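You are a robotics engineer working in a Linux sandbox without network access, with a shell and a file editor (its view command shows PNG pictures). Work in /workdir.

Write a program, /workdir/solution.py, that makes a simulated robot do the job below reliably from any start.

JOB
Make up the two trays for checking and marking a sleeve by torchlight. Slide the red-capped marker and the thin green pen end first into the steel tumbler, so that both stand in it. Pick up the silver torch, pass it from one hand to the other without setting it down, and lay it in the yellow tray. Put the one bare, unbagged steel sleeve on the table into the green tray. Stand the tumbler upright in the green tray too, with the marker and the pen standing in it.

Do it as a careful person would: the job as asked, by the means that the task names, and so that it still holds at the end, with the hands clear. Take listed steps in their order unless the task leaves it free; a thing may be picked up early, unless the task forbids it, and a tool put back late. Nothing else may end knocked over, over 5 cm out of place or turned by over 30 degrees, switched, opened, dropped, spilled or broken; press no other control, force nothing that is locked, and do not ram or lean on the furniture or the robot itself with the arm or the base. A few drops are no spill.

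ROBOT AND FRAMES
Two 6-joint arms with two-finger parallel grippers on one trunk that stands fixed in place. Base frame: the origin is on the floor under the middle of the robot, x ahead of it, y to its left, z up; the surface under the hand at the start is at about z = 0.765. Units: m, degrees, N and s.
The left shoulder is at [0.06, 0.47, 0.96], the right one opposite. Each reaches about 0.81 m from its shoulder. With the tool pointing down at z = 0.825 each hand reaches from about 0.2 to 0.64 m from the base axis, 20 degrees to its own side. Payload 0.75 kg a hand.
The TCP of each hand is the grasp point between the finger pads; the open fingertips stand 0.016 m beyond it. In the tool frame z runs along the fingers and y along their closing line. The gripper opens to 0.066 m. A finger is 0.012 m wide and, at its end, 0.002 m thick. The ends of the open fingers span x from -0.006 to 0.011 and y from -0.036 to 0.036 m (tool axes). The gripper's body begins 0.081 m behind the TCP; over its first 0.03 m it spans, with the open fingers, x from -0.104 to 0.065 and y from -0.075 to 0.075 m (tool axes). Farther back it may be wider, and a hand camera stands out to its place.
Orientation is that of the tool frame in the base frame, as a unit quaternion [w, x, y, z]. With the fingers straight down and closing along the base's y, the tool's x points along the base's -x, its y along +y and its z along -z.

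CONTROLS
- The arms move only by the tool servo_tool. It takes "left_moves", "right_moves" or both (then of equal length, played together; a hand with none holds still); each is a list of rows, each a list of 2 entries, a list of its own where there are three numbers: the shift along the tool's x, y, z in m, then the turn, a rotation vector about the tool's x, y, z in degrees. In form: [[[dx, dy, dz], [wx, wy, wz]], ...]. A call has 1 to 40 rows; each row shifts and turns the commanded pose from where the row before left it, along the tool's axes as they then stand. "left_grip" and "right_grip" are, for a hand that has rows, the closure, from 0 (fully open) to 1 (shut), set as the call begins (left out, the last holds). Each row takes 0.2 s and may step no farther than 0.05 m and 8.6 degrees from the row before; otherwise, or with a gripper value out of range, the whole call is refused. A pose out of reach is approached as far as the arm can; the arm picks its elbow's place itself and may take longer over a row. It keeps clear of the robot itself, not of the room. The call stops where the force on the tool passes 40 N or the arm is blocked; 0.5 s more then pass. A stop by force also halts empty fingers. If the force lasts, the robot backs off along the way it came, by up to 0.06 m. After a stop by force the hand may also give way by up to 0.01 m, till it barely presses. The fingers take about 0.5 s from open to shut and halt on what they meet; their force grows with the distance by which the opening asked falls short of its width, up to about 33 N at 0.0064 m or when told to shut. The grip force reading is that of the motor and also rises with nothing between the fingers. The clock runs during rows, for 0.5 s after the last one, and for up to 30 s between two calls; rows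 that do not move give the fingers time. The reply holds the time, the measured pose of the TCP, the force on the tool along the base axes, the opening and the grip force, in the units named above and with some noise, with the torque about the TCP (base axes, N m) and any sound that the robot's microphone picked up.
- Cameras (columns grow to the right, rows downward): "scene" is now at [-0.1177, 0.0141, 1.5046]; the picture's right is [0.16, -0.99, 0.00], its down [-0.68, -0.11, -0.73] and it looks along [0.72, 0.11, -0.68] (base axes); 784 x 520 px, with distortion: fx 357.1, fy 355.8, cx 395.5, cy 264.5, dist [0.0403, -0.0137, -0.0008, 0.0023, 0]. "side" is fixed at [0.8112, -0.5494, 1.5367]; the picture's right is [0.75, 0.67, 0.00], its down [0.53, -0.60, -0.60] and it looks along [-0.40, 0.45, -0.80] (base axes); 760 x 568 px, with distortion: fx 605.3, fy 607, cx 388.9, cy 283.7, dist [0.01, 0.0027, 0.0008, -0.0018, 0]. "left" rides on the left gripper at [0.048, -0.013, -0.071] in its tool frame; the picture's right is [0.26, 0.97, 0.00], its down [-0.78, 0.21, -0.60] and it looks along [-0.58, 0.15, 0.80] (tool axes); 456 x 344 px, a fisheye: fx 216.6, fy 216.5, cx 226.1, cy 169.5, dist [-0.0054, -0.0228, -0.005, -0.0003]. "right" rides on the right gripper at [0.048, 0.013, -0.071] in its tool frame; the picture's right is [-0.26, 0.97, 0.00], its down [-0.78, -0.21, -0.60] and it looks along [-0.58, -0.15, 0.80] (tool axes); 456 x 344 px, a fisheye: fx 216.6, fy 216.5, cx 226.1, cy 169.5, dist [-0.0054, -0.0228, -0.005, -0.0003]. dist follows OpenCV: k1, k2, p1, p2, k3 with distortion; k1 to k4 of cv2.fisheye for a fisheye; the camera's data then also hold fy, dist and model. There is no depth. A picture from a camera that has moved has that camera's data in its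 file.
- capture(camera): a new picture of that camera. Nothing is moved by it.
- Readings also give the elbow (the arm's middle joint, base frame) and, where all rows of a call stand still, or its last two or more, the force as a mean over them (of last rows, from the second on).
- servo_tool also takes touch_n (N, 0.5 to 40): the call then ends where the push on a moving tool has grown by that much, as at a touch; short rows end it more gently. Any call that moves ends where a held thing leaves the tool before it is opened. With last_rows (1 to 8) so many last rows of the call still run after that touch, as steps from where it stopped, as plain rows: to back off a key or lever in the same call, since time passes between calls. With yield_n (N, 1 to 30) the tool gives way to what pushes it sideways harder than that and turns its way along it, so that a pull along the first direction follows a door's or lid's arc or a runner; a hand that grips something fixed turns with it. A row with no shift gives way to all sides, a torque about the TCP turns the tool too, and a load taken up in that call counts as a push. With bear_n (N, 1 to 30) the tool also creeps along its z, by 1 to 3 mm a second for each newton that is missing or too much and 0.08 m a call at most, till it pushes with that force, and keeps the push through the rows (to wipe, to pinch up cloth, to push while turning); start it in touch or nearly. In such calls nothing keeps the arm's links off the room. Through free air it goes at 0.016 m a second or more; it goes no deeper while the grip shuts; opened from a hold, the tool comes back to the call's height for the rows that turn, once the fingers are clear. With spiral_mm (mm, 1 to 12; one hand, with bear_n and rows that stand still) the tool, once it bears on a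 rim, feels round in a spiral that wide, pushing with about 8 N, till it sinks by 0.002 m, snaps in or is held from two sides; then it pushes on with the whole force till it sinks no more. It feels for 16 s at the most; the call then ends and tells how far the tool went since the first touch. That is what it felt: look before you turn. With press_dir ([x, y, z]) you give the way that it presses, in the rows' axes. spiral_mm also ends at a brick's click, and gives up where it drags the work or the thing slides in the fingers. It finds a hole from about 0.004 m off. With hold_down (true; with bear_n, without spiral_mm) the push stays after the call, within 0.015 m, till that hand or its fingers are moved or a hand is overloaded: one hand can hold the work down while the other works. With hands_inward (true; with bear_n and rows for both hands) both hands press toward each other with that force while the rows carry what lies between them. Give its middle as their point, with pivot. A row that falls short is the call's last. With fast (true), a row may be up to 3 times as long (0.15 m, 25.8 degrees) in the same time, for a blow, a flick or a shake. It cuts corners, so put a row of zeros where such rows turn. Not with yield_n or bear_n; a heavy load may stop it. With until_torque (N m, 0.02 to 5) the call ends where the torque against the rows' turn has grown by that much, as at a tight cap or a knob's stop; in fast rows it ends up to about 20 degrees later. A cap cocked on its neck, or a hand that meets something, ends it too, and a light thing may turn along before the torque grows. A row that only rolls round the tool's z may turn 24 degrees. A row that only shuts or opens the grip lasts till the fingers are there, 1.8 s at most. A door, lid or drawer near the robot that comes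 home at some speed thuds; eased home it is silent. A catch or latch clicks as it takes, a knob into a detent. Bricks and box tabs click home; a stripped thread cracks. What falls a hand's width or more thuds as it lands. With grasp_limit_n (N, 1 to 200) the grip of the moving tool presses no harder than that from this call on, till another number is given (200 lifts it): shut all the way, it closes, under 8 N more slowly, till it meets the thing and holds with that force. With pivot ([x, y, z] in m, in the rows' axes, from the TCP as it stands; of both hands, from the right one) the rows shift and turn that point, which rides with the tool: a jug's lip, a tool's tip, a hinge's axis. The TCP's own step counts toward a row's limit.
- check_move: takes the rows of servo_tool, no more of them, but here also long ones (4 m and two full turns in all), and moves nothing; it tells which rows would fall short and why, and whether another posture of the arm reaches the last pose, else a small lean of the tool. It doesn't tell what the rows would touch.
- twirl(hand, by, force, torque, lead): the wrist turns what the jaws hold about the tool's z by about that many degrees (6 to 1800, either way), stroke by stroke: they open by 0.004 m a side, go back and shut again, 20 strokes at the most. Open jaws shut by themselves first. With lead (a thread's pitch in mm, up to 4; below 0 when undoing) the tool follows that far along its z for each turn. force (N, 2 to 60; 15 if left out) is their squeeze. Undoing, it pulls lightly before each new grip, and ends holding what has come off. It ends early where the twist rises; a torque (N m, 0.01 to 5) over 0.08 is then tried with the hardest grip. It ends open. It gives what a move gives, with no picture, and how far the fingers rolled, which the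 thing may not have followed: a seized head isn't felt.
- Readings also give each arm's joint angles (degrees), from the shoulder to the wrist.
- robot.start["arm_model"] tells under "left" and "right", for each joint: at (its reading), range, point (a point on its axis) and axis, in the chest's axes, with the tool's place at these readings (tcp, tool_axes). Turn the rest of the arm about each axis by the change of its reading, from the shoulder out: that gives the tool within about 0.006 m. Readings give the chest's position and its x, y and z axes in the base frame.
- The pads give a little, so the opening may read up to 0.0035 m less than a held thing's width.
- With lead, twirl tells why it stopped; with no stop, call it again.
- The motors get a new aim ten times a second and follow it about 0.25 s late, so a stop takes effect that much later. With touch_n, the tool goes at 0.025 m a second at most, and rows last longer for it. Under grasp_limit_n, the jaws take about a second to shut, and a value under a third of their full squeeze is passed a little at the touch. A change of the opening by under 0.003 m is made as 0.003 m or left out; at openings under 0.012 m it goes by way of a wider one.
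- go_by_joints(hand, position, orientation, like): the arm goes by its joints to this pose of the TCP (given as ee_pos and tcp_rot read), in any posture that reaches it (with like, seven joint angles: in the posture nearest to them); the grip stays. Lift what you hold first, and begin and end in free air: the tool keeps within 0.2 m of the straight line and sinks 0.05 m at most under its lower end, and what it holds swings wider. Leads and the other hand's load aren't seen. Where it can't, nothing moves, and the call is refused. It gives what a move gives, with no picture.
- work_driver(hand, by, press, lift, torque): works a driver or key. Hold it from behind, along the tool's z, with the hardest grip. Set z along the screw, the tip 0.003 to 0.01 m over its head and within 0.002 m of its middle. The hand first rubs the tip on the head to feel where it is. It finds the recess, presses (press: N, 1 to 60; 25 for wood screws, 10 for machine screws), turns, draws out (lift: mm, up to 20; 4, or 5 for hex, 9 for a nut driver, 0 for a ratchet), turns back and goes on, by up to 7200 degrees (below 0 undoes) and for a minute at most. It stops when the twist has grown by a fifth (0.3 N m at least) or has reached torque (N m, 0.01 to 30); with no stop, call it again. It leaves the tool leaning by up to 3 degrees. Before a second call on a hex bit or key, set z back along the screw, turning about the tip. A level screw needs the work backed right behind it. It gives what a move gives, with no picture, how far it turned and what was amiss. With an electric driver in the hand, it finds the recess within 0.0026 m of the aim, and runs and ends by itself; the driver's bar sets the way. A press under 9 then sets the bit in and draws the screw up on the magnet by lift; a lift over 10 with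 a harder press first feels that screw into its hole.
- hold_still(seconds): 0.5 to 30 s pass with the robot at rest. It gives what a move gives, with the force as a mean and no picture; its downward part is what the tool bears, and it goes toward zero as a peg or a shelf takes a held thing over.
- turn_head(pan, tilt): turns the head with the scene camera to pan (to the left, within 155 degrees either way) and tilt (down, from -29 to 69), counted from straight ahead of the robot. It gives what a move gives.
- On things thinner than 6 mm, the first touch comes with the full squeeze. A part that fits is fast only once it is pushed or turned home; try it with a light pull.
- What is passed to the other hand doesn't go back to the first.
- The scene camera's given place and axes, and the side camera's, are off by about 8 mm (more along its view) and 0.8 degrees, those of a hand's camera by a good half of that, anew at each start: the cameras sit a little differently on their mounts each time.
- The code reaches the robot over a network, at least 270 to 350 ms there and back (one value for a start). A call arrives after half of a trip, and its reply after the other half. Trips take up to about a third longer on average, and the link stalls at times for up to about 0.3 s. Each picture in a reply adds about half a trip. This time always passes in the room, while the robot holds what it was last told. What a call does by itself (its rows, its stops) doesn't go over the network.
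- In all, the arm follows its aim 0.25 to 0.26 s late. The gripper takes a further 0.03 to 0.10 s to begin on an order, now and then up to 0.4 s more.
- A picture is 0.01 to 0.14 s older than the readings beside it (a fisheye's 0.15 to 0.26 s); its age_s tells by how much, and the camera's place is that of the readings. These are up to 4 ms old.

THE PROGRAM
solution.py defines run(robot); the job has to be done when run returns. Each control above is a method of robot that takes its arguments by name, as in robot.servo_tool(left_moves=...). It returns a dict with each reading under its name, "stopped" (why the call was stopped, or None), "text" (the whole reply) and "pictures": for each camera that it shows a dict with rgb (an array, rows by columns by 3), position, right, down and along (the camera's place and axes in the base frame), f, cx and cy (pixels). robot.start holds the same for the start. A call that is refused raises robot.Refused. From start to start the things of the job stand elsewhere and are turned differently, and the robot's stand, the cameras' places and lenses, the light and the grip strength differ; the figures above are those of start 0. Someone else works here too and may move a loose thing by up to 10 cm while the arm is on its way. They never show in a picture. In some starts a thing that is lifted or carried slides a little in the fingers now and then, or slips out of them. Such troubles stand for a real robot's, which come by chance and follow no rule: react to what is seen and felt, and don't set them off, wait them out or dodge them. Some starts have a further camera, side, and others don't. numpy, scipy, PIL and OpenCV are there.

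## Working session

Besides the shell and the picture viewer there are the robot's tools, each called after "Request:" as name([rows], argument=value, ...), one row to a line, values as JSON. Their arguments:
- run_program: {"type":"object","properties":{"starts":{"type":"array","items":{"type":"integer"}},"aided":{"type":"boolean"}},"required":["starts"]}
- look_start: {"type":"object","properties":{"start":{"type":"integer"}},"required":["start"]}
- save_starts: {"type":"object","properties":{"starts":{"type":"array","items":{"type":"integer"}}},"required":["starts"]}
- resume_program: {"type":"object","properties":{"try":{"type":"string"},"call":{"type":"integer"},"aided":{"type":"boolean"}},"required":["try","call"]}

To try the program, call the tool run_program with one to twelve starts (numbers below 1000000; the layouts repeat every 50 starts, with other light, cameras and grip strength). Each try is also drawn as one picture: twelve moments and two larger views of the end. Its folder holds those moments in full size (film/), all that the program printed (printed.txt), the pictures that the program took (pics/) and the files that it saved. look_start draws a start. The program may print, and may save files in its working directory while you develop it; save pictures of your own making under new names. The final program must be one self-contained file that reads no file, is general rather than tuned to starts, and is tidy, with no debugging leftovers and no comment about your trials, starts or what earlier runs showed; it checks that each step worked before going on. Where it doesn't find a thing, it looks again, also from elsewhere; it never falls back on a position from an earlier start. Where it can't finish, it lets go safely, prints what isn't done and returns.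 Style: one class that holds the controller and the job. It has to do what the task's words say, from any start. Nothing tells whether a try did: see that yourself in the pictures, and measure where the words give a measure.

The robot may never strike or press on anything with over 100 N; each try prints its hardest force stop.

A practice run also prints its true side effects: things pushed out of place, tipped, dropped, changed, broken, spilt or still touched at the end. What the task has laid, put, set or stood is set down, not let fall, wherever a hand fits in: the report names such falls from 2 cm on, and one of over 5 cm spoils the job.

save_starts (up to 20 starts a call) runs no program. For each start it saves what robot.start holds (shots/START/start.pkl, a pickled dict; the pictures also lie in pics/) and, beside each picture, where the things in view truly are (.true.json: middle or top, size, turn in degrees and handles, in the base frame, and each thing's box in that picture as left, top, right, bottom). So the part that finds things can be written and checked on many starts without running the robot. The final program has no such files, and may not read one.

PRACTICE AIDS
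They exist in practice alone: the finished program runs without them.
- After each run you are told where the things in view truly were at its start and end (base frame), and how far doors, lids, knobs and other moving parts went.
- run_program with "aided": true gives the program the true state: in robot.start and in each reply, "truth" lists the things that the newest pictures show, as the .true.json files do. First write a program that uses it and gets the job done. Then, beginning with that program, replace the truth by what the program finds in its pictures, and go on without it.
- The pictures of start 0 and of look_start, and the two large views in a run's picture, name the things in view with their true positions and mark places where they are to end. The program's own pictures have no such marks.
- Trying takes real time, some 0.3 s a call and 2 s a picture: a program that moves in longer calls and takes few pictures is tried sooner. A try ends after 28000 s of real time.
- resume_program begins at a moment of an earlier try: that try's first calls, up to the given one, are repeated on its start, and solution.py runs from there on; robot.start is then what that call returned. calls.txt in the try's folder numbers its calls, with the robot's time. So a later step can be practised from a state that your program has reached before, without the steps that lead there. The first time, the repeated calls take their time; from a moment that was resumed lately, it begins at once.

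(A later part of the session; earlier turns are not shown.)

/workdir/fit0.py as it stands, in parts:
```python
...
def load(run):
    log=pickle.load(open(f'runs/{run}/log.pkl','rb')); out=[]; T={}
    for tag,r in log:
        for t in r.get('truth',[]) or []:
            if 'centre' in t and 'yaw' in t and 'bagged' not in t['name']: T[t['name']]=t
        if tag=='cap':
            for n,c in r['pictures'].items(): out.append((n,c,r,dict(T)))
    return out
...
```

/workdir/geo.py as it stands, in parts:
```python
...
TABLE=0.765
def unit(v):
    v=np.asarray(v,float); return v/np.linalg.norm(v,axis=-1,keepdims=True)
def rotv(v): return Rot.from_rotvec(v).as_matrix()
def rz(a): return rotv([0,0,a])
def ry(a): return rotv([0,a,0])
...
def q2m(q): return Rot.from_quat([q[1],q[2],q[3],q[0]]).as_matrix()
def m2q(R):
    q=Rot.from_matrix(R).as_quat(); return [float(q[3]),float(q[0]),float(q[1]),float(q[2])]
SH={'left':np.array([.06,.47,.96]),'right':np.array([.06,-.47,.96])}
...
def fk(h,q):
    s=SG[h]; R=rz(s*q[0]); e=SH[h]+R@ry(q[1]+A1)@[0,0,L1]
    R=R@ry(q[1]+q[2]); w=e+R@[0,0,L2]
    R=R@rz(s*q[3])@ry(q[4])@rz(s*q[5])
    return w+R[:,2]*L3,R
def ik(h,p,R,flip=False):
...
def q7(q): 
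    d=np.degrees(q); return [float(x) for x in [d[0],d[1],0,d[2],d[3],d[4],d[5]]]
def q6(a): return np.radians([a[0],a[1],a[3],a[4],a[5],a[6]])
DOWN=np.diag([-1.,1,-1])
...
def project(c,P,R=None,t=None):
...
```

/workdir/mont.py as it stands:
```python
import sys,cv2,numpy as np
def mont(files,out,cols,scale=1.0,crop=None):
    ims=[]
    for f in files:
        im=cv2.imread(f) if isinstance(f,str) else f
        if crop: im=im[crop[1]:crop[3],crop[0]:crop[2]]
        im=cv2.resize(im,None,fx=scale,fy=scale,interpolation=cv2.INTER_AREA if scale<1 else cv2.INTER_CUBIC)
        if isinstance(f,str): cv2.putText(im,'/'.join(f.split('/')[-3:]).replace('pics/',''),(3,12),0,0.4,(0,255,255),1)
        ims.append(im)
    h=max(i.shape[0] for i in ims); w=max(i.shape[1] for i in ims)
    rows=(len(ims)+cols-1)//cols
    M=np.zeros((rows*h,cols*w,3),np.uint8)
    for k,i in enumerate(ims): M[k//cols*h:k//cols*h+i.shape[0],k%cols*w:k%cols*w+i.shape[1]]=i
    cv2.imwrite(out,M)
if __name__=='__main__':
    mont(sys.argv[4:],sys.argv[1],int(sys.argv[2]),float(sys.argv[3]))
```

```bash
cd /workdir; cat > t.py <<'E'
from geo import *
np.set_printoptions(linewidth=220,suppress=True,precision=2)
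rows=[]
for run in ['004_start0','004_start1','004_start6']:
    log=pickle.load(open(f'runs/{run}/log.pkl','rb')); last={h:q6(log[0][1][h+'_joint angles']) for h in SH}
    for i,(tag,r) in enumerate(log):
        if tag=='go':
            h=r['hand']; qc=ik(h,np.array(r['aim'][0]),r['aim'][1]); q=ik(h,np.array(r[h+'_ee_pos']),q2m(r[h+'_tcp_rot']))
            nx=log[i+1][1] if i+1<len(log) else {}
            if h+'_ee_pos' in nx and log[i+1][0]=='cap':
                q2=ik(h,np.array(nx[h+'_ee_pos']),q2m(nx[h+'_tcp_rot']))
                F=np.r_[nx[h+'_mean force'],nx[h+'_wrist_torque']]
                J=np.array([np.r_[(fk(h,q2+d*1e-5)[0]-fk(h,q2)[0]),Rot.from_matrix(fk(h,q2+d*1e-5)[1]@fk(h,q2)[1].T).as_rotvec()]/1e-5 for d in np.eye(6)])
                rows.append((run,h,np.degrees(qc-last[h]),np.degrees(q-qc),np.degrees(q2-qc),J@F,np.degrees(qc)))
            last[h]=q
for r in rows[:22]: print(r[1][0],r[2].round(),r[4],r[5])
for run in ['004_start0','004_start1','004_start6']:
  for h in SH:
    R=[r for r in rows if r[0]==run and r[1]==h]
    d=np.array([r[2] for r in R]); e=np.array([r[4] for r in R]); tau=np.array([r[5] for r in R])
    print(run,h,'up',np.array([e[d[:,j]>2,j].mean() for j in range(6)]),np.array([e[d[:,j]>2,j].std() for j in range(6)]),'dn',np.array([e[d[:,j]<-2,j].mean() for j in range(6)]),np.array([e[d[:,j]<-2,j].std() for j in range(6)]))
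    print('      k Nm/deg',np.array([np.polyfit(e[:,j],tau[:,j],1) for j in range(6)]).T.ravel())
E
python3 t.py
```

```text
l [-17.  20.   6.  16. -57. -72.] [ 0.1   0.16 -0.02 -0.1   0.42  0.17] [ 0.42 -2.34 -2.45  0.14 -0.42 -0.11]
l [ -0.  15. -31. -28.  59. 144.] [ 0.09  0.35  0.61  0.22 -0.18 -0.16] [-0.38  1.    4.57  0.53  2.26 -0.05]
l [  4.  -2.  -1.  15. -20. -99.] [-0.08  2.16  0.36 -0.16  0.32  0.34] [-0.33  2.33  1.14 -0.28 -0.38  0.01]
l [ -9.  -1.   3. -16.  -9. 130.] [0.08 1.28 0.08 0.29 0.23 0.05] [ 0.46 -0.66 -2.54  0.   -1.31  0.02]
l [ 14.  18. -25.  24.  10. -79.] [-0.09  0.46  0.62 -0.11 -0.03  0.3 ] [ 0.67  2.02  5.83 -0.38  3.7  -0.03]
l [ 13.  17. -36. -20.  14.  57.] [-0.06  0.63  0.47  0.05 -0.03 -0.34] [-1.3   3.91  6.68  0.09  5.91 -0.04]
l [ -7.  -8.  10.   3. -21. -89.] [ 0.1   2.85 -0.08 -0.15  0.53  0.22] [ 0.57  1.35 -1.16  0.04 -1.88 -0.02]
l [-34. -23.  29.  15.  10. -53.] [ 0.14  2.24  0.34 -0.24 -0.55  0.36] [-0.35 -0.27 -5.12  0.1  -4.28 -0.01]
l [ 15.  -0.   2. -22. -15.  79.] [-0.04  0.48 -0.03 -0.03  0.49 -0.18] [-0.57 -1.99 -0.91 -0.17  0.32  0.06]
l [ -1.  -5.  18.  36. -20.  77.] [ 0.09  2.23  0.31  0.19  0.01 -0.57] [-0.5   0.3  -4.56  0.15 -2.65 -0.18]
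l [ 21.  17. -40.  -8.  39.   8.] [-0.18  0.26  1.12  0.12 -0.48 -0.1 ] [ 0.79  2.57  6.07 -0.26  4.42 -0.  ]
l [-15.  -9.  21. -23. -26. -72.] [ 0.08  2.62 -0.03 -0.16  0.35  0.28] [ 0.52 -0.31 -5.43  0.02 -3.69  0.07]
l [-18.  -8.  -3.  18.  27.  43.] [ 0.02  2.42  0.57 -0.11 -0.05 -0.04] [-0.07  3.55  2.18 -0.21 -0.27 -0.  ]
l [  35.   16.  -21.  -16.  -22. -177.] [-0.21  0.26  1.11  0.33  0.03  0.15] [-0.79  1.92  5.52  0.12  4.49  0.07]
l [ -7. -41.  57. -12. -18.  20.] [ 0.02  1.94 -0.17  0.69  0.56 -0.65] [ 0.71  0.17 -4.24 -0.08 -2.31  0.07]
l [-26.  20. -25.  23.  26.  60.] [ 0.24  0.47  0.43 -0.46  0.03  0.05] [ 0.73  1.54  5.25 -0.04  2.96 -0.07]
r [-11.  33. -17. -14. -32. -49.] [0.14 0.18 0.73 0.23 0.12 0.04] [-0.35  0.85  4.53  0.43  2.92  0.08]
r [ -5. -32.  26.   4.  -8.   1.] [-0.01  1.3   0.01  0.24  0.16 -0.55] [ 0.81 -0.07 -3.96  0.02 -2.17 -0.06]
r [ 16.  71. -88.  21.  25. -47.] [-0.05  0.68  0.26 -0.46  0.19  0.48] [ 0.   -0.58  0.6  -0.12  1.03 -0.  ]
r [-26.  -8.   6. -24.  34.  34.] [ 0.09  2.67  0.15  0.25 -0.28 -0.28] [ 1.42 -0.79 -4.97  0.18 -5.12 -0.09]
r [ 29. -33.  42.  -0. -25. -42.] [-0.12  2.3  -0.07  0.    0.18  0.38] [ 0.4  -0.14 -4.9  -0.34 -3.34  0.06]
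r [-28.  28. -52.  27.  23.  35.] [ 0.15  0.51  0.49 -0.19  0.03 -0.29] [ 0.55 -0.41  0.76  0.06  1.37 -0.  ]
004_start0 left up [-0.11  0.37  0.05 -0.14 -0.19 -0.22] [0.06 0.15 0.17 0.17 0.22 0.24] dn [0.1  2.35 0.7  0.19 0.33 0.26] [0.07 0.28 0.27 0.24 0.19 0.08]
      k Nm/deg [ 1.43  0.06  8.64  0.18 -2.94  0.04  0.01  0.87 -2.38 -0.02  0.73 -0.01]
004_start0 right up [-0.13  0.47  0.02 -0.15 -0.08 -0.23] [0.04 0.32 0.09 0.18 0.23 0.23] dn [0.13 2.29 0.56 0.23 0.19 0.2 ] [0.08 0.42 0.31 0.13 0.09 0.19]
      k Nm/deg [ 1.08 -0.26 11.9   0.2   0.51  0.03  0.23  0.73 -4.22  0.01 -0.41  0.01]
004_start1 left up [-0.15  0.27 -0.15 -0.1  -0.2  -0.22] [0.06 0.15 0.09 0.22 0.18 0.23] dn [0.14 2.15 0.75 0.16 0.35 0.24] [0.07 0.22 0.25 0.2  0.18 0.18]
      k Nm/deg [ 1.48 -0.11  9.15 -0.3  -5.92  0.06 -0.22  0.66 -2.63  0.05  1.19  0.02]
004_start1 right up [-0.04  0.48  0.04 -0.23  0.04 -0.11] [0.05 0.16 0.13 0.14 0.19 0.15] dn [0.12 2.25 0.48 0.09 0.31 0.27] [0.04 0.29 0.1  0.08 0.13 0.15]
      k Nm/deg [ 1.31 -0.19 14.54  0.43 -0.1   0.08  0.2   1.14 -3.19  0.03  0.66 -0.02]
004_start6 left up [-0.15  0.31 -0.03 -0.17 -0.2  -0.24] [0.06 0.08 0.09 0.2  0.15 0.21] dn [0.15 2.43 0.78 0.19 0.17 0.09] [0.07 0.29 0.12 0.12 0.2  0.15]
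      k Nm/deg [ 1.78 -0.23 10.96  0.28 -6.27  0.1  -0.06  1.68 -4.23 -0.01 -0.57  0.  ]
004_start6 right up [-0.14  0.28 -0.14 -0.14 -0.21 -0.23] [0.06 0.12 0.1  0.12 0.24 0.09] dn [0.14 2.33 0.89 0.09 0.33 0.14] [0.04 0.33 0.22 0.16 0.18 0.18]
      k Nm/deg [ 1.78 -1.24 10.28  0.33 -7.95  0.05 -0.16  2.43 -3.04  0.04  2.17 -0.  ]
```

```bash
cd /workdir; cat > x2.py <<'E'
LAG_UP=np.radians([-.13,.35,-.05,-.15,-.15,-.2]); LAG_DN=np.radians([.13,2.3,.7,.18,.3,.2])
class M:
    def __init__(s,robot):
        s.robot=robot; s.r=robot.start; s.lag={h:np.zeros(6) for h in SH}; s.log=[('start',robot.start)]; s.out=open('out.txt','w')
    def pose(s,h): return np.array(s.r[h+'_ee_pos']),q2m(s.r[h+'_tcp_rot'])
    def q(s,h):
        a=q6(s.r[h+'_joint angles']); c=[ik(h,*s.pose(h),f) for f in(0,1)]; c=[x for x in c if x is not None]
        b=min(c,key=lambda x:abs(x-a).max()) if c else a
        return b if abs(b-a).max()<.01 else a
    def play(s,h,Q,grip=None,**kw):
        q=s.q(h); lag=s.lag[h].copy(); p,R=fk(h,q-lag); rows=[]
        for n in Q:
            d=n-q; k=np.clip(abs(d)/np.radians(.08),0,1); lag+=k*(np.where(d>0,LAG_UP,LAG_DN)-lag); q=n
            p2,R2=fk(h,q-lag); rows.append([(R.T@(p2-p)).tolist(),Rot.from_matrix(R.T@R2).as_rotvec(degrees=True).tolist()]); p,R=p2,R2
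        s.lag[h]=lag
        if grip is not None: kw[h+'_grip']=grip
        for i in range(0,len(rows),40):
            s.r=s.robot.servo_tool(**{h+'_moves':rows[i:i+40]},**kw)
            if s.r['stopped']: print('STOP',s.r['stopped'],file=s.out); break
    def joint(s,h,qt):
        q=s.q(h); u=np.linspace(0,1,41); F=[fk(h,q+(qt-q)*a) for a in u]
        n=max(max(np.linalg.norm(a[0]-b[0])/.025,Rot.from_matrix(a[1].T@b[1]).magnitude()/np.radians(5.5)) for a,b in zip(F,F[1:]))*40
        n=int(np.ceil(max(n,1))); s.play(h,[q+(qt-q)*a for a in np.arange(1,n+1)/n]); s.rep(h,*fk(h,qt),'joint')
    def line(s,h,p,R,step=.015,**kw):
        p0,R0=s.pose(h); w=Rot.from_matrix(R0.T@R).as_rotvec(); n=int(np.ceil(max(np.linalg.norm(p-p0)/step,np.linalg.norm(w)/.09,1)))
        s.play(h,[ik(h,p0+(p-p0)*a,R0@rotv(w*a)) for a in np.arange(1,n+1)/n],**kw); s.rep(h,p,R,'line')
    def rep(s,h,p,R,tag):
        p0,R0=s.pose(h); print(tag,h,np.round(p,3),'err',np.round((p0-p)*1000,1),np.round(Rot.from_matrix(R.T@R0).as_rotvec(degrees=True),1),'F',s.r[h+'_contact_force'],'w',s.r[h+'_grip_width'],s.r[h+'_grasp_force'],file=s.out)
    def grip(s,h,w,**kw):
        s.r=s.robot.servo_tool(**{h+'_moves':[[[0,0,0],[0,0,0]]],h+'_grip':1-w/.066},**kw)
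    def cap(s,n):
        s.log.append(('cap',dict(s.r,**{k:v for k,v in s.robot.capture(camera=n).items() if k in('pictures','truth')})))
    def end(s): pickle.dump(s.log,open('log.pkl','wb')); s.out.close()
def nat(h,p,th=0,psi=0):
    az=np.arctan2(*(np.array(p)-SH[h])[1::-1]); return rz(az)@ry(-np.radians(th))@DOWN@rz(np.radians(psi))
E
cat > x3.py <<'E'
def run(robot):
    m=M(robot); T={t['name']:np.array(t['centre']) for t in robot.start['truth'] if 'centre' in t}
    for h in SH: m.joint(h,ik(h,np.array([.28,SH[h][1],1.06]),DOWN))
    m.r=robot.turn_head(pan=0,tilt=48); m.cap('scene')
    m.r=robot.turn_head(pan=0,tilt=0)
    h='right'; p=np.array([.16,-.02,1.5]); R=np.array([[0,0,-1.],[-1,0,0],[0,1,0]]).T
    for psi in(0,90,180-10):
        Rr=R@rz(np.radians(psi)); q=min([ik(h,p,Rr,f) for f in(0,1)],key=lambda q:abs(q[3]))
        try: m.r=robot.go_by_joints(hand=h,position=p.tolist(),orientation=m2q(Rr),like=q7(q))
        except robot.Refused as e: print(e); continue
        m.grip(h,.066); m.cap('scene')
        if psi==90: m.grip(h,0); m.cap('scene'); m.cap(h);m.grip(h,.03); m.cap(h)
    m.grip(h,.066)
    q=ik(h,np.array([.28,-.47,1.06]),DOWN); m.r=robot.go_by_joints(hand=h,position=[.28,-.47,1.06],orientation=m2q(DOWN),like=q7(q)); m.lag[h]=m.q(h)-q
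    for h,names in(('right',['marker pen','pen','bare steel sleeve']),('left',['torch','bare steel sleeve','steel tumbler'])):
        for n in names:
            c=T[n]; top={'steel tumbler':.90,'torch':.84,'bare steel sleeve':.84}.get(n,.84)
            R=nat(h,c,10 if n=='steel tumbler' else 0)
            for k,(dz,off) in enumerate([(.1,0),(0,0),(0,-.03),(0.03,.03)]):
                p=np.array([c[0],c[1],top+dz])+off*R[:,0]*[1,1,0]
                if ik(h,p,R) is None: continue
                if k==0: m.joint(h,ik(h,p,R))
                else: m.line(h,p,R)
                m.line(h,p,R)
                m.cap(h)
            m.line(h,np.array([c[0],c[1],.98]),R)
        m.joint(h,ik(h,np.array([.28,SH[h][1],1.06]),DOWN))
    m.end()
E
cat geo.py x2.py x3.py > solution.py
```

```text
(no output)
```

Request:
run_program(starts=[6], aided=true)

```text
start 6: the program crashed; ended at 85 s after 59 calls; force stops 0; side effects: none; picture: runs/005_start6/film.png
truly, at the start (base frame, m): marker pen middle [0.422, -0.227, 0.774], turned -107.0 degrees; tumbler top [0.458, 0.015, 0.769], turned -36.0 degrees; pen middle [0.344, -0.136, 0.77], turned 75.0 degrees; torch middle [0.38, 0.17, 0.787], turned -66.0 degrees; yellow sample tray top [0.554, -0.175, 0.767], turned 74.0 degrees; bare steel sleeve middle [0.328, 0.028, 0.782], turned 94.0 degrees; green bore-ok tray top [0.559, 0.21, 0.767], turned 93.0 degrees; steel tumbler middle [0.458, 0.015, 0.814], turned -36.0 degrees; green bore-ok tray middle [0.559, 0.21, 0.782], turned 93.0 degrees; yellow sample tray middle [0.554, -0.175, 0.782], turned 74.0 degrees; bagged steel sleeve middle [0.715, 0.26, 0.785], turned 130.0 degrees; milky bag middle [0.716, 0.278, 0.767]; milky bag middle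 [0.719, 0.268, 0.766]; bagged steel sleeve middle [0.713, -0.189, 0.783], turned -172.0 degrees; bagged steel sleeve middle [0.713, -0.265, 0.783], turned 112.0 degrees; light blue rag middle [0.674, 0.512, 0.774], its own corners [[0.725, 0.489, 0.768], [0.745, 0.603, 0.768], [0.592, 0.592, 0.768], [0.582, 0.433, 0.769]], 79% lying open
truly, at the end (base frame, m): marker pen middle [0.422, -0.227, 0.774], turned -107.0 degrees; tumbler top [0.458, 0.015, 0.769], turned -36.0 degrees; pen middle [0.344, -0.136, 0.77], turned 75.0 degrees; torch middle [0.38, 0.17, 0.787], turned -66.0 degrees; yellow sample tray top [0.554, -0.175, 0.767], turned 74.0 degrees; bare steel sleeve middle [0.328, 0.028, 0.782], turned 94.0 degrees; green bore-ok tray top [0.559, 0.21, 0.767], turned 93.0 degrees; steel tumbler middle [0.458, 0.015, 0.814], turned -36.0 degrees; yellow sample tray middle [0.554, -0.175, 0.782], turned 74.0 degrees; green bore-ok tray middle [0.559, 0.21, 0.782], turned 93.0 degrees
Traceback (most recent call last):
  File "solution.py", line 107, in run
    m.line(h,np.array([c[0],c[1],.98]),R)
    ~~~~~~^^^^^^^^^^^^^^^^^^^^^^^^^^^^^^^
  File "solution.py", line 72, in line
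    s.play(h,[ik(h,p0+(p-p0)*a,R0@rotv(w*a)) for a in np.arange(1,n+1)/n],**kw); s.rep(h,p,R,'line')
    ~~~~~~^^^^^^^^^^^^^^^^^^^^^^^^^^^^^^^^^^^^^^^^^^^^^^^^^^^^^^^^^^^^^^^^^^^^^
  File "solution.py", line 59, in play
    d=n-q; k=np.clip(abs(d)/np.radians(.08),0,1); lag+=k*(np.where(d>0,LAG_UP,LAG_DN)-lag); q=n
      ~^~
TypeError: unsupported operand type(s) for -: 'NoneType' and 'float'
```

```bash
cd /workdir; R=$(ls -d runs/* | tail -1); cat $R/out.txt | cut -c1-120; python3 mont.py v/a.png 2 1.0 $(ls $R/pics/*_scene.png | tail -4)
```

```text
joint left [0.28 0.47 1.06] err [-2.4 -0.3  8.1] [ 0.5 -2.2  0.3] F [10.3, -0.9, 4.7] w 0.066 0.1
joint right [ 0.28 -0.47  1.06] err [-0.8 -0.2  7.7] [-0.5 -1.9 -0.2] F [12.2, 1.0, 6.3] w 0.066 0.0
joint right [ 0.422 -0.227  0.94 ] err [-0.6 -1.5  1.4] [ 0.2  0.1 -0.2] F [-14.2, -9.8, -1.9] w 0.066 0.0
line right [ 0.422 -0.227  0.94 ] err [-0.3  1.  -0.8] [0.  0.  0.2] F [-14.5, -10.0, -2.3] w 0.066 0.0
line right [ 0.422 -0.227  0.84 ] err [1.5 1.9 1.4] [-0.2 -0.4  0. ] F [3.0, 2.2, 6.8] w 0.066 0.1
line right [ 0.422 -0.227  0.84 ] err [-0.4 -0.8 -1.4] [ 0.1  0.1 -0.2] F [3.4, 3.5, 5.8] w 0.066 0.1
line right [ 0.447 -0.21   0.84 ] err [-0.4 -1.1 -0.7] [0.  0.4 0.2] F [-15.7, -11.7, 0.2] w 0.066 0.2
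line right [ 0.447 -0.21   0.84 ] err [ 1.6  1.1 -0.8] [-0.1 -0.1 -0.1] F [11.8, 7.0, -5.0] w 0.066 0.0
line right [ 0.397 -0.244  0.87 ] err [0.5 0.5 1.1] [ 0.1 -0.2  0.4] F [15.5, 8.4, -2.2] w 0.066 0.0
line right [ 0.397 -0.244  0.87 ] err [-1.9  0.1  0.5] [-0.1 -0.  -0.2] F [3.4, 2.7, 4.6] w 0.066 0.1
line right [ 0.422 -0.227  0.98 ] err [-0.8 -0.6 -2.2] [0.  0.3 0. ] F [-14.9, -10.2, -6.1] w 0.066 0.0
joint right [ 0.344 -0.136  0.94 ] err [ 2.4 -0.3  3. ] [-0.  -0.3  0.1] F [2.2, 2.3, 7.5] w 0.066 0.1
line right [ 0.344 -0.136  0.94 ] err [-0.6  0.1 -1.2] [ 0.   0.  -0.3] F [4.5, 2.0, 7.0] w 0.066 0.1
line right [ 0.344 -0.136  0.84 ] err [-0.4  0.   1.1] [-0.   0.1  0.1] F [3.0, 3.5, 6.6] w 0.066 0.0
line right [ 0.344 -0.136  0.84 ] err [-0.5  0.2 -1.5] [ 0.1 -0.2  0.1] F [3.5, 4.3, 6.0] w 0.066 0.0
line right [ 0.363 -0.113  0.84 ] err [-1.  -0.5 -1.2] [0.2 0.2 0.1] F [-12.8, -14.0, 0.5] w 0.066 0.1
line right [ 0.363 -0.113  0.84 ] err [0.4 0.  0.6] [-0.4  0.2 -0.4] F [-4.7, -5.0, -5.6] w 0.066 0.0
line right [ 0.325 -0.159  0.87 ] err [1.6 1.7 0.6] [ 0.2 -0.3  0.3] F [13.1, 13.2, -2.2] w 0.066 0.0
line right [ 0.325 -0.159  0.87 ] err [-1.4 -0.4 -0.3] [-0.1 -0.  -0.3] F [11.3, 14.6, -2.6] w 0.066 0.1
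line right [ 0.344 -0.136  0.98 ] err [ 0.3 -0.9 -1.5] [0.1 0.6 0.4] F [-12.3, -13.5, -5.0] w 0.066 0.1
joint right [0.328 0.028 0.94 ] err [-1.1 -0.3  0.5] [-0.1 -0.3 -0.4] F [-16.2, -31.9, -7.8] w 0.066 0.0
line right [0.328 0.028 0.94 ] err [0.2 1.  0.2] [0.1 0.1 0.2] F [-17.4, -31.9, -8.5] w 0.066 0.0
line right [0.328 0.028 0.84 ] err [0.2 0.5 1. ] [-0.  -0.2 -0. ] F [4.1, 8.0, 5.9] w 0.066 0.0
line right [0.328 0.028 0.84 ] err [-0.7 -1.  -4. ] [ 0.   0.2 -0. ] F [5.0, 10.2, 5.2] w 0.066 0.1
line right [0.342 0.054 0.84 ] err [ 0.2 -0.   2.2] [-0.   0.3  0.1] F [-15.8, -27.8, -1.0] w 0.066 0.1
line right [0.342 0.054 0.84 ] err [-0.2 -1.5 -6.9] [-0.   0.5  0.1] F [19.4, 35.3, -2.6] w 0.066 0.1
line right [0.314 0.002 0.87 ] err [  0.   -1.3 -11.5] [ 0.1  1.  -0.1] F [13.5, 25.4, -2.4] w 0.066 0.1
line right [0.314 0.002 0.87 ] err [-0.6 -1.3 -1.1] [0.1 0.3 0.3] F [10.3, 17.8, -3.2] w 0.066 0.1
```

View /workdir/v/a.png

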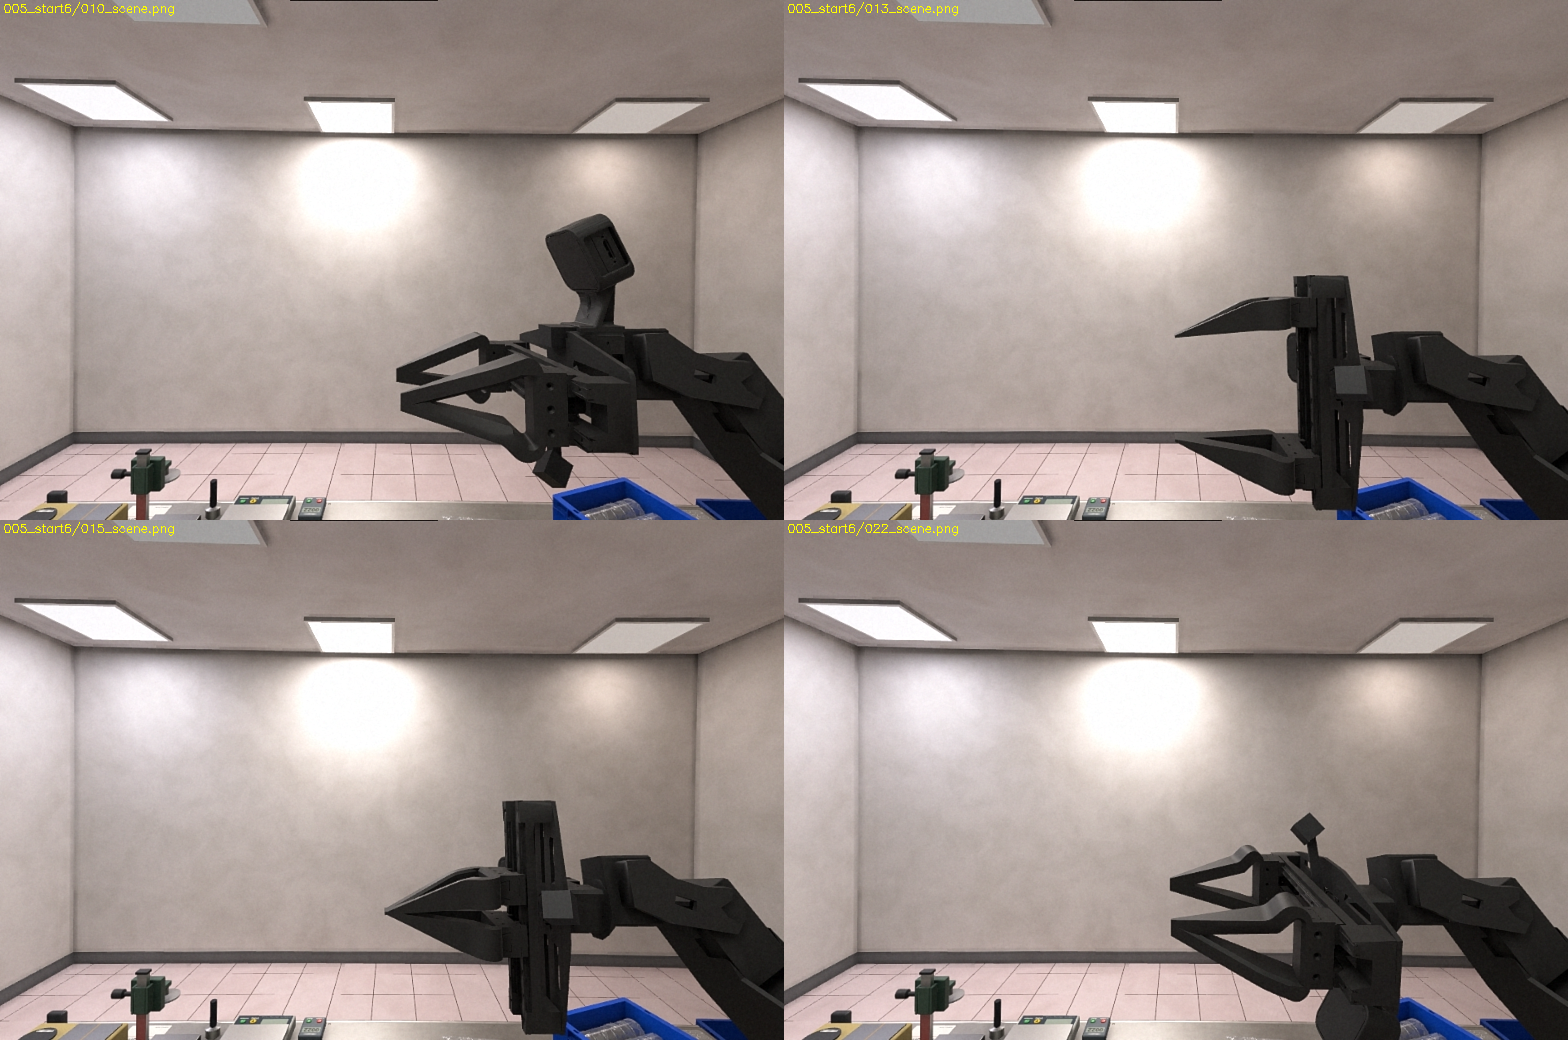

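```bash
cd /workdir; python3 - <<'E'
s=open('x3.py').read()
a=s.index("    m.r=robot.turn_head(pan=0,tilt=0)"); b=s.index("    for h,names")
s=s[:a]+s[b:]
s=s.replace("(('right',['marker pen','pen','bare steel sleeve']),('left',['torch','bare steel sleeve','steel tumbler']))","(('right',['marker pen','pen']),('left',['torch','bare steel sleeve','steel tumbler']))").replace("10 if n=='steel tumbler' else 0","20 if n=='steel tumbler' else 0").replace(".98]),R)",".95]),R)").replace("                m.line(h,p,R)\n                m.cap","                m.cap").replace("(.1,0),","(.07,0),")
open('x3.py','w').write(s)
E
cat geo.py x2.py x3.py > solution.py
python3 - <<'E'
import sys; sys.path.insert(0,'/workdir')
from geo import *
from mont import mont
ims=[]
for f,box in(('010',(380,200,700,500)),('013',(380,240,700,520)),('015',(370,260,690,520)),('022',(370,260,690,520))):
    im=cv2.imread(f'/workdir/runs/005_start6/pics/{f}_scene.png')[box[1]:box[3],box[0]:box[2]]
    im=(np.clip(im/150.,0,1)**.8*255).astype(np.uint8); im=cv2.resize(im,None,fx=2.5,fy=2.5,interpolation=cv2.INTER_CUBIC)
    for x in range(400,700,50): cv2.putText(im,str(x),(int((x-box[0])*2.5),12),0,.4,(0,0,255)); cv2.line(im,(int((x-box[0])*2.5),0),(int((x-box[0])*2.5),20),(0,0,255))
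    for y in range(250,520,50): cv2.putText(im,str(y),(0,int((y-box[1])*2.5)),0,.4,(0,0,255)); cv2.line(im,(0,int((y-box[1])*2.5)),(30,int((y-box[1])*2.5)),(0,0,255))
    ims.append(im)
mont(ims,'/workdir/v/a.png',2)
print(open('/workdir/runs/005_start6/pics/010_scene.json').read())
E
```

```text
{"position": [-0.1065, 0.0001, 1.5799], "right": [0.0002, -1.0, 0.0], "down": [-0.0011, 0.0, -1.0], "along": [1.0, 0.0002, -0.0011], "f": 378.6, "cx": 395.5, "cy": 264.5, "fy": 377.2, "dist": [0.0403, -0.0137, -0.0008, 0.0023, 0], "model": "radial", "age_s": 0.03}
```

Request:
run_program(starts=[36], aided=true)

```text
start 36: the program crashed; ended at 64 s after 38 calls; force stops 0; side effects: none; picture: runs/006_start36/film.png
truly, at the start (base frame, m): marker pen middle [0.42, -0.16, 0.774], turned 90.0 degrees; tumbler top [0.49, -0.003, 0.769], turned -86.0 degrees; pen middle [0.345, -0.24, 0.77], turned 110.0 degrees; torch middle [0.36, 0.177, 0.787], turned 93.0 degrees; yellow sample tray top [0.512, -0.223, 0.767], turned 86.0 degrees; bare steel sleeve middle [0.391, -0.005, 0.782], turned 152.0 degrees; green bore-ok tray top [0.553, 0.204, 0.767], turned -93.0 degrees; steel tumbler middle [0.49, -0.003, 0.814], turned -86.0 degrees; green bore-ok tray middle [0.553, 0.204, 0.782], turned -93.0 degrees; yellow sample tray middle [0.512, -0.223, 0.782], turned 86.0 degrees; bagged steel sleeve middle [0.715, 0.26, 0.785], turned 130.0 degrees; milky bag middle [0.716, 0.278, 0.767]; milky bag middle [0.719, 0.268, 0.766]
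truly, at the end (base frame, m): marker pen middle [0.42, -0.16, 0.774], turned 90.0 degrees; tumbler top [0.49, -0.003, 0.769], turned -86.0 degrees; pen middle [0.345, -0.24, 0.77], turned 110.0 degrees; torch middle [0.36, 0.177, 0.787], turned 93.0 degrees; yellow sample tray top [0.512, -0.223, 0.767], turned 86.0 degrees; bare steel sleeve middle [0.391, -0.005, 0.782], turned 152.0 degrees; green bore-ok tray top [0.553, 0.204, 0.767], turned -93.0 degrees; steel tumbler middle [0.49, -0.003, 0.814], turned -86.0 degrees; green bore-ok tray middle [0.553, 0.204, 0.782], turned -93.0 degrees; yellow sample tray middle [0.512, -0.223, 0.782], turned 86.0 degrees; lid middle [0.5, -0.72, 1.013], turned 90.0 degrees; green water bottle middle [0.5, -0.72, 0.891], turned 90.0 degrees; bagged steel sleeve middle [0.74, -0.115, 0.783], turned -70.0 degrees; bagged steel sleeve middle [0.713, -0.189, 0.783], turned -172.0 degrees; bagged steel sleeve middle [0.715, 0.26, 0.785], turned 130.0 degrees; bagged steel sleeve middle [0.79, 0.066, 0.783], turned 47.0 degrees
Traceback (most recent call last):
  File "solution.py", line 96, in run
    m.line(h,np.array([c[0],c[1],.95]),R)
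    ~~~~~~^^^^^^^^^^^^^^^^^^^^^^^^^^^^^^^
  File "solution.py", line 72, in line
    s.play(h,[ik(h,p0+(p-p0)*a,R0@rotv(w*a)) for a in np.arange(1,n+1)/n],**kw); s.rep(h,p,R,'line')
    ~~~~~~^^^^^^^^^^^^^^^^^^^^^^^^^^^^^^^^^^^^^^^^^^^^^^^^^^^^^^^^^^^^^^^^^^^^^
  File "solution.py", line 59, in play
    d=n-q; k=np.clip(abs(d)/np.radians(.08),0,1); lag+=k*(np.where(d>0,LAG_UP,LAG_DN)-lag); q=n
      ~^~
TypeError: unsupported operand type(s) for -: 'NoneType' and 'float'
```

```bash
cd /workdir; R=$(ls -d runs/* | tail -1); python3 mont.py v/b.png 4 1.0 $(ls $R/pics/*_{left,right}.png | grep -v 000_)
```

```text
(no output)
```

View /workdir/v/a.png

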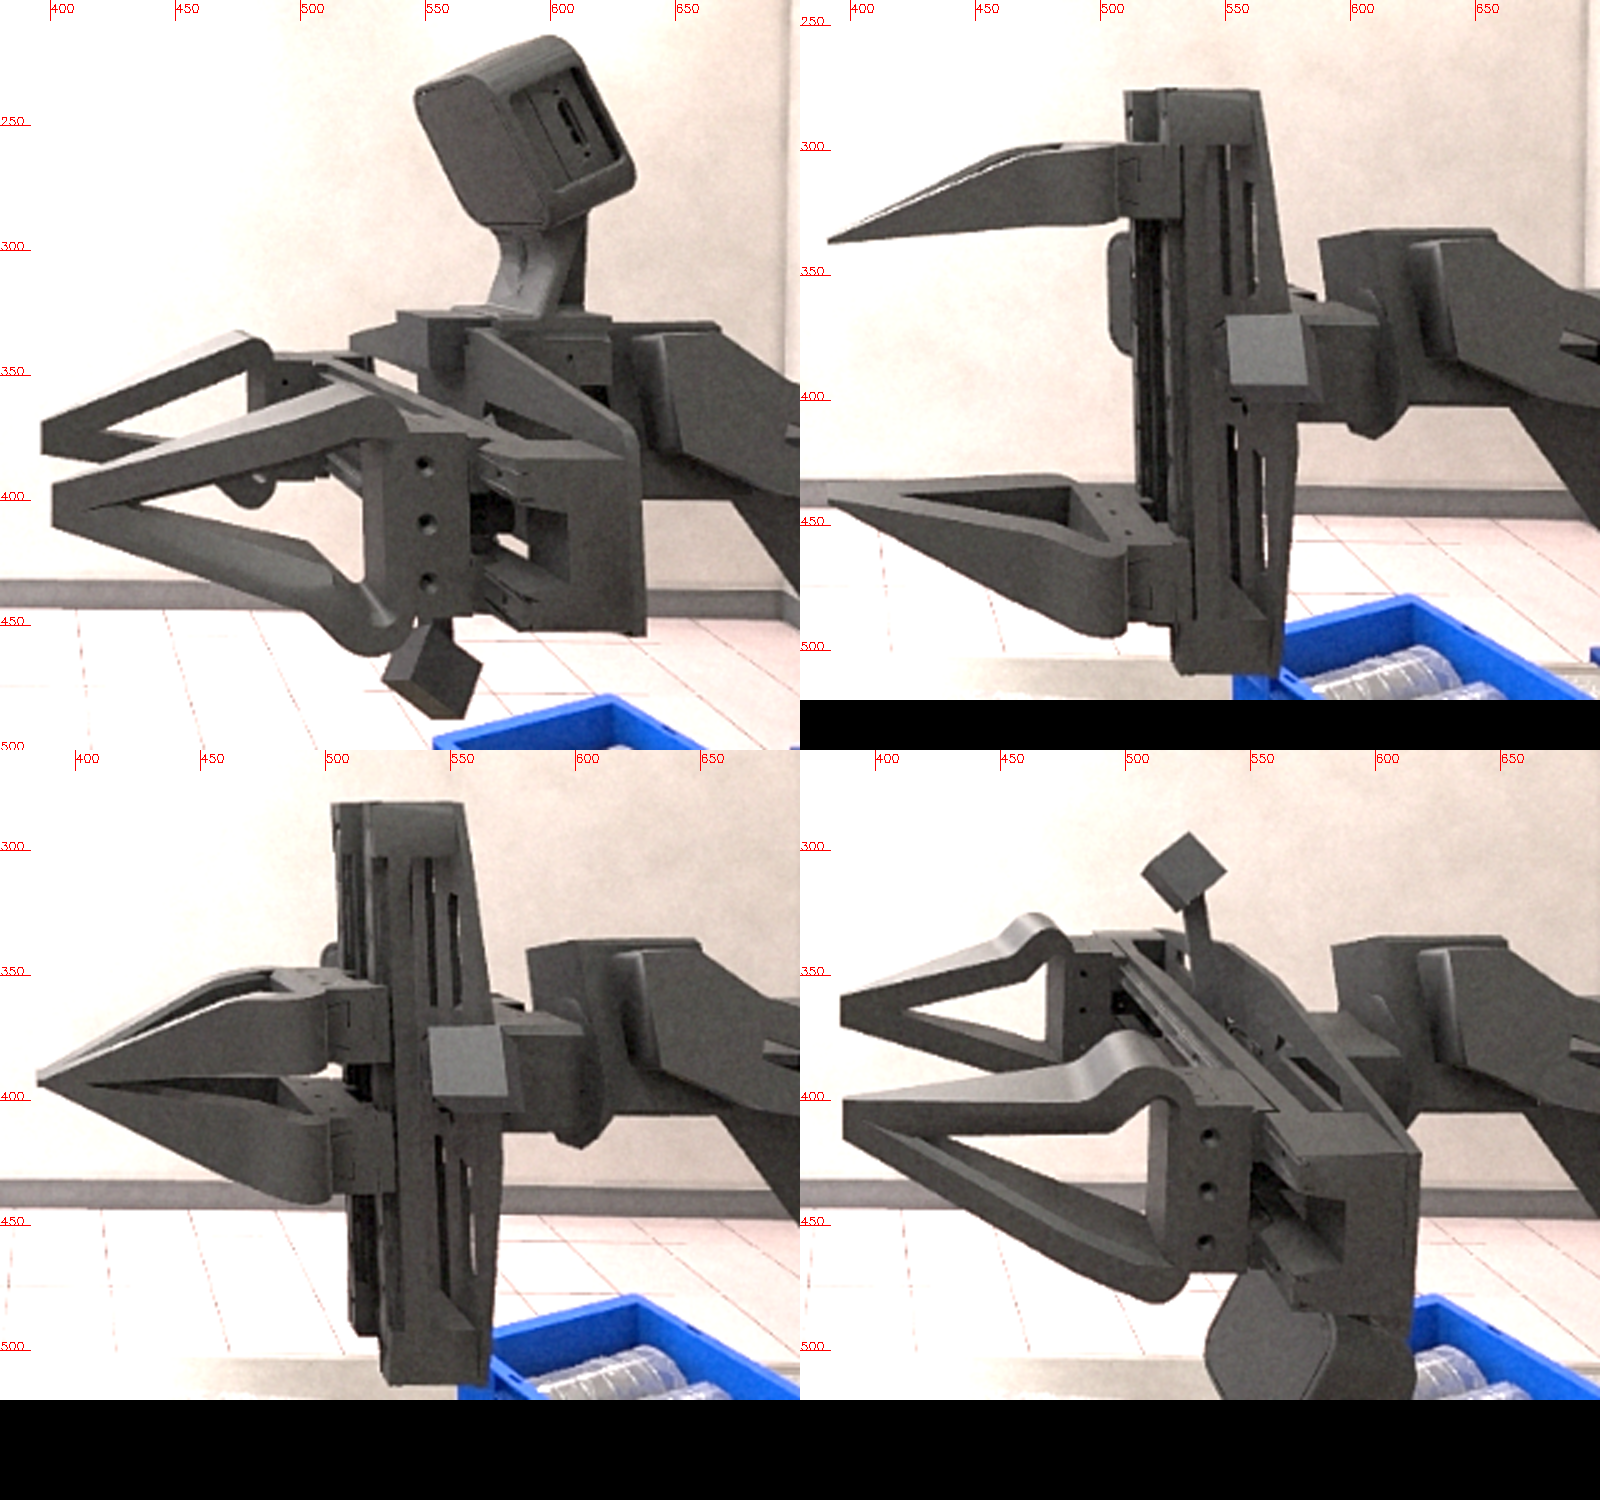

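View /workdir/v/b.png

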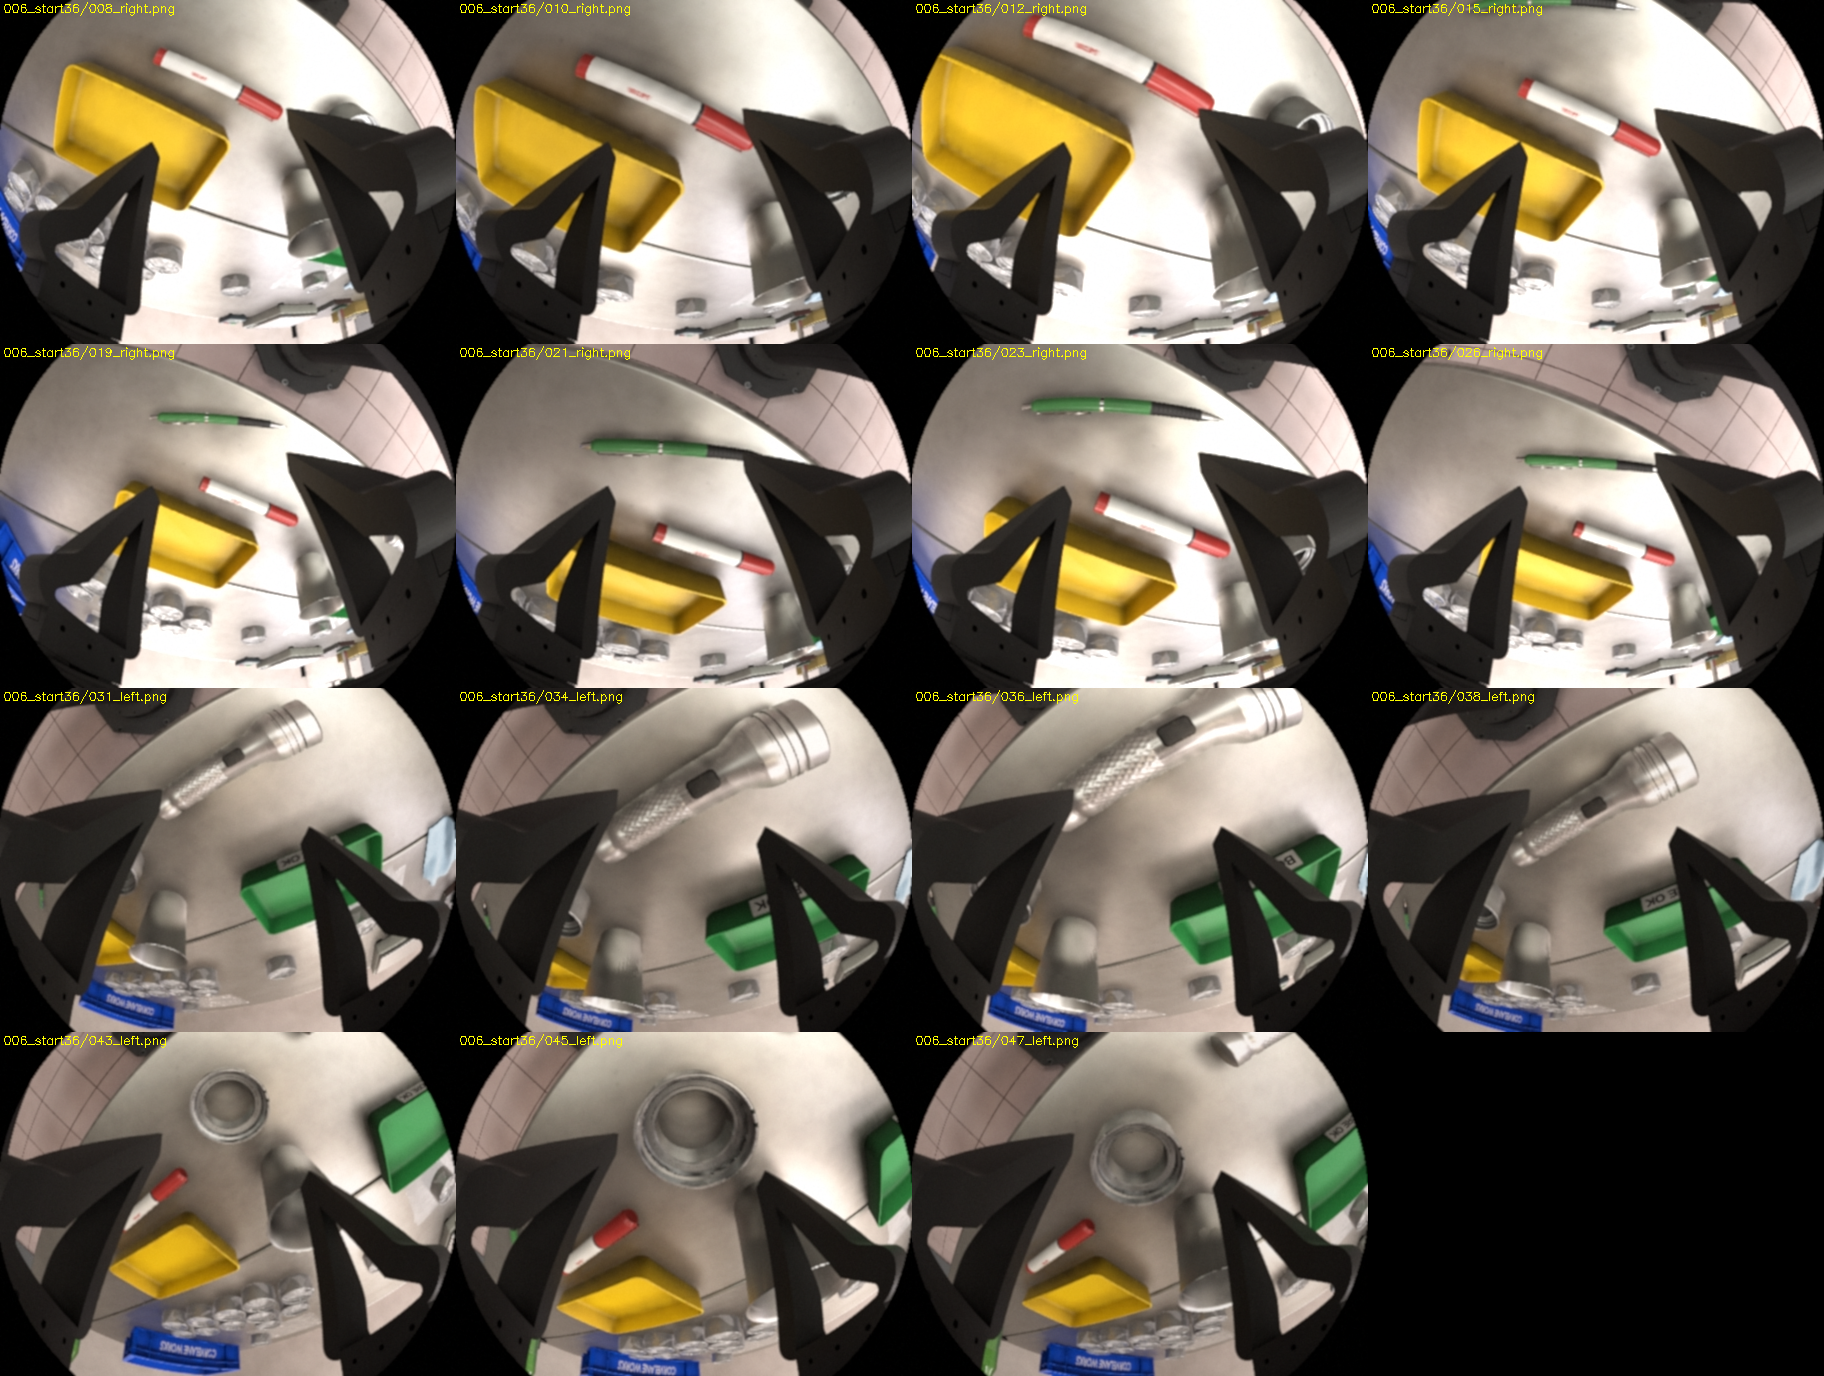

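```bash
cd /workdir; cat > t.py <<'E'
from fit0 import *
from mont import mont
def rect(s,name,L,Wd,zc,sc=6,upright=False):
    c=json.load(open(f'shots/{s}/pics/000_side.json')); c['rgb']=cv2.imread(f'shots/{s}/pics/000_side.png')[...,::-1]
    T={t['name']:t for t in json.load(open(f'shots/{s}/pics/000_side.true.json'))['things'] if 'centre' in t}
    t=T[name]; b=t['box']; ctr=np.array([*t['centre'][:2],TABLE+zc])
    u=np.array([0,0,1.]) if upright else rz(np.radians(t['yaw']))[:,0]
    d=np.array([(b[0]+b[2])/2,(b[1]+b[3])/2])-project(c,np.array(t['centre']))
    v=unit(np.cross(u,ctr-c['position']))
    if name.endswith('tray'): v=np.cross([0,0,1],u)
    a,bb=np.meshgrid(np.arange(-L*sc,L*sc)/sc/1000,np.arange(-Wd*sc,Wd*sc)/sc/1000)
    uv=(project(c,ctr+a[...,None]*u+bb[...,None]*v)+d).astype(np.float32)
    im=cv2.remap(c['rgb'][...,::-1].copy(),uv[...,0],uv[...,1],cv2.INTER_CUBIC)
    for x in range(-L//10*10+10,L,10):
        for y in range(-Wd//10*10+10,Wd,10): cv2.circle(im,((x+L)*sc,(y+Wd)*sc),1,(255,0,0),-1)
        cv2.putText(im,str(x),((x+L)*sc-8,10),0,.35,(255,0,0))
    return im
best={}
for n in ['torch','marker pen','pen']:
    L=[]
    for s in range(40):
        c=json.load(open(f'shots/{s}/pics/000_side.json'))
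        T={t['name']:t for t in json.load(open(f'shots/{s}/pics/000_side.true.json'))['things'] if 'centre' in t}
        if n in T:
            d=np.array(T[n]['centre'])-c['position']
            if abs(unit(d)@rz(np.radians(T[n]['yaw']))[:,0])<.15: L.append((np.linalg.norm(d)/c['f'],s))
    best[n]=[s for _,s in sorted(L)[:2]]
print(best)
ims=[rect(s,'torch',100,33,.0185,7) for s in best['torch']]+[rect(s,'marker pen',100,18,.009,7) for s in best['marker pen']]+[rect(s,'pen',100,14,.005,7) for s in best['pen']]
cv2.imwrite('v/a.png',np.vstack(ims))
E
python3 t.py
```

```text
{'torch': [10, 25], 'marker pen': [18, 9], 'pen': [18, 25]}
```

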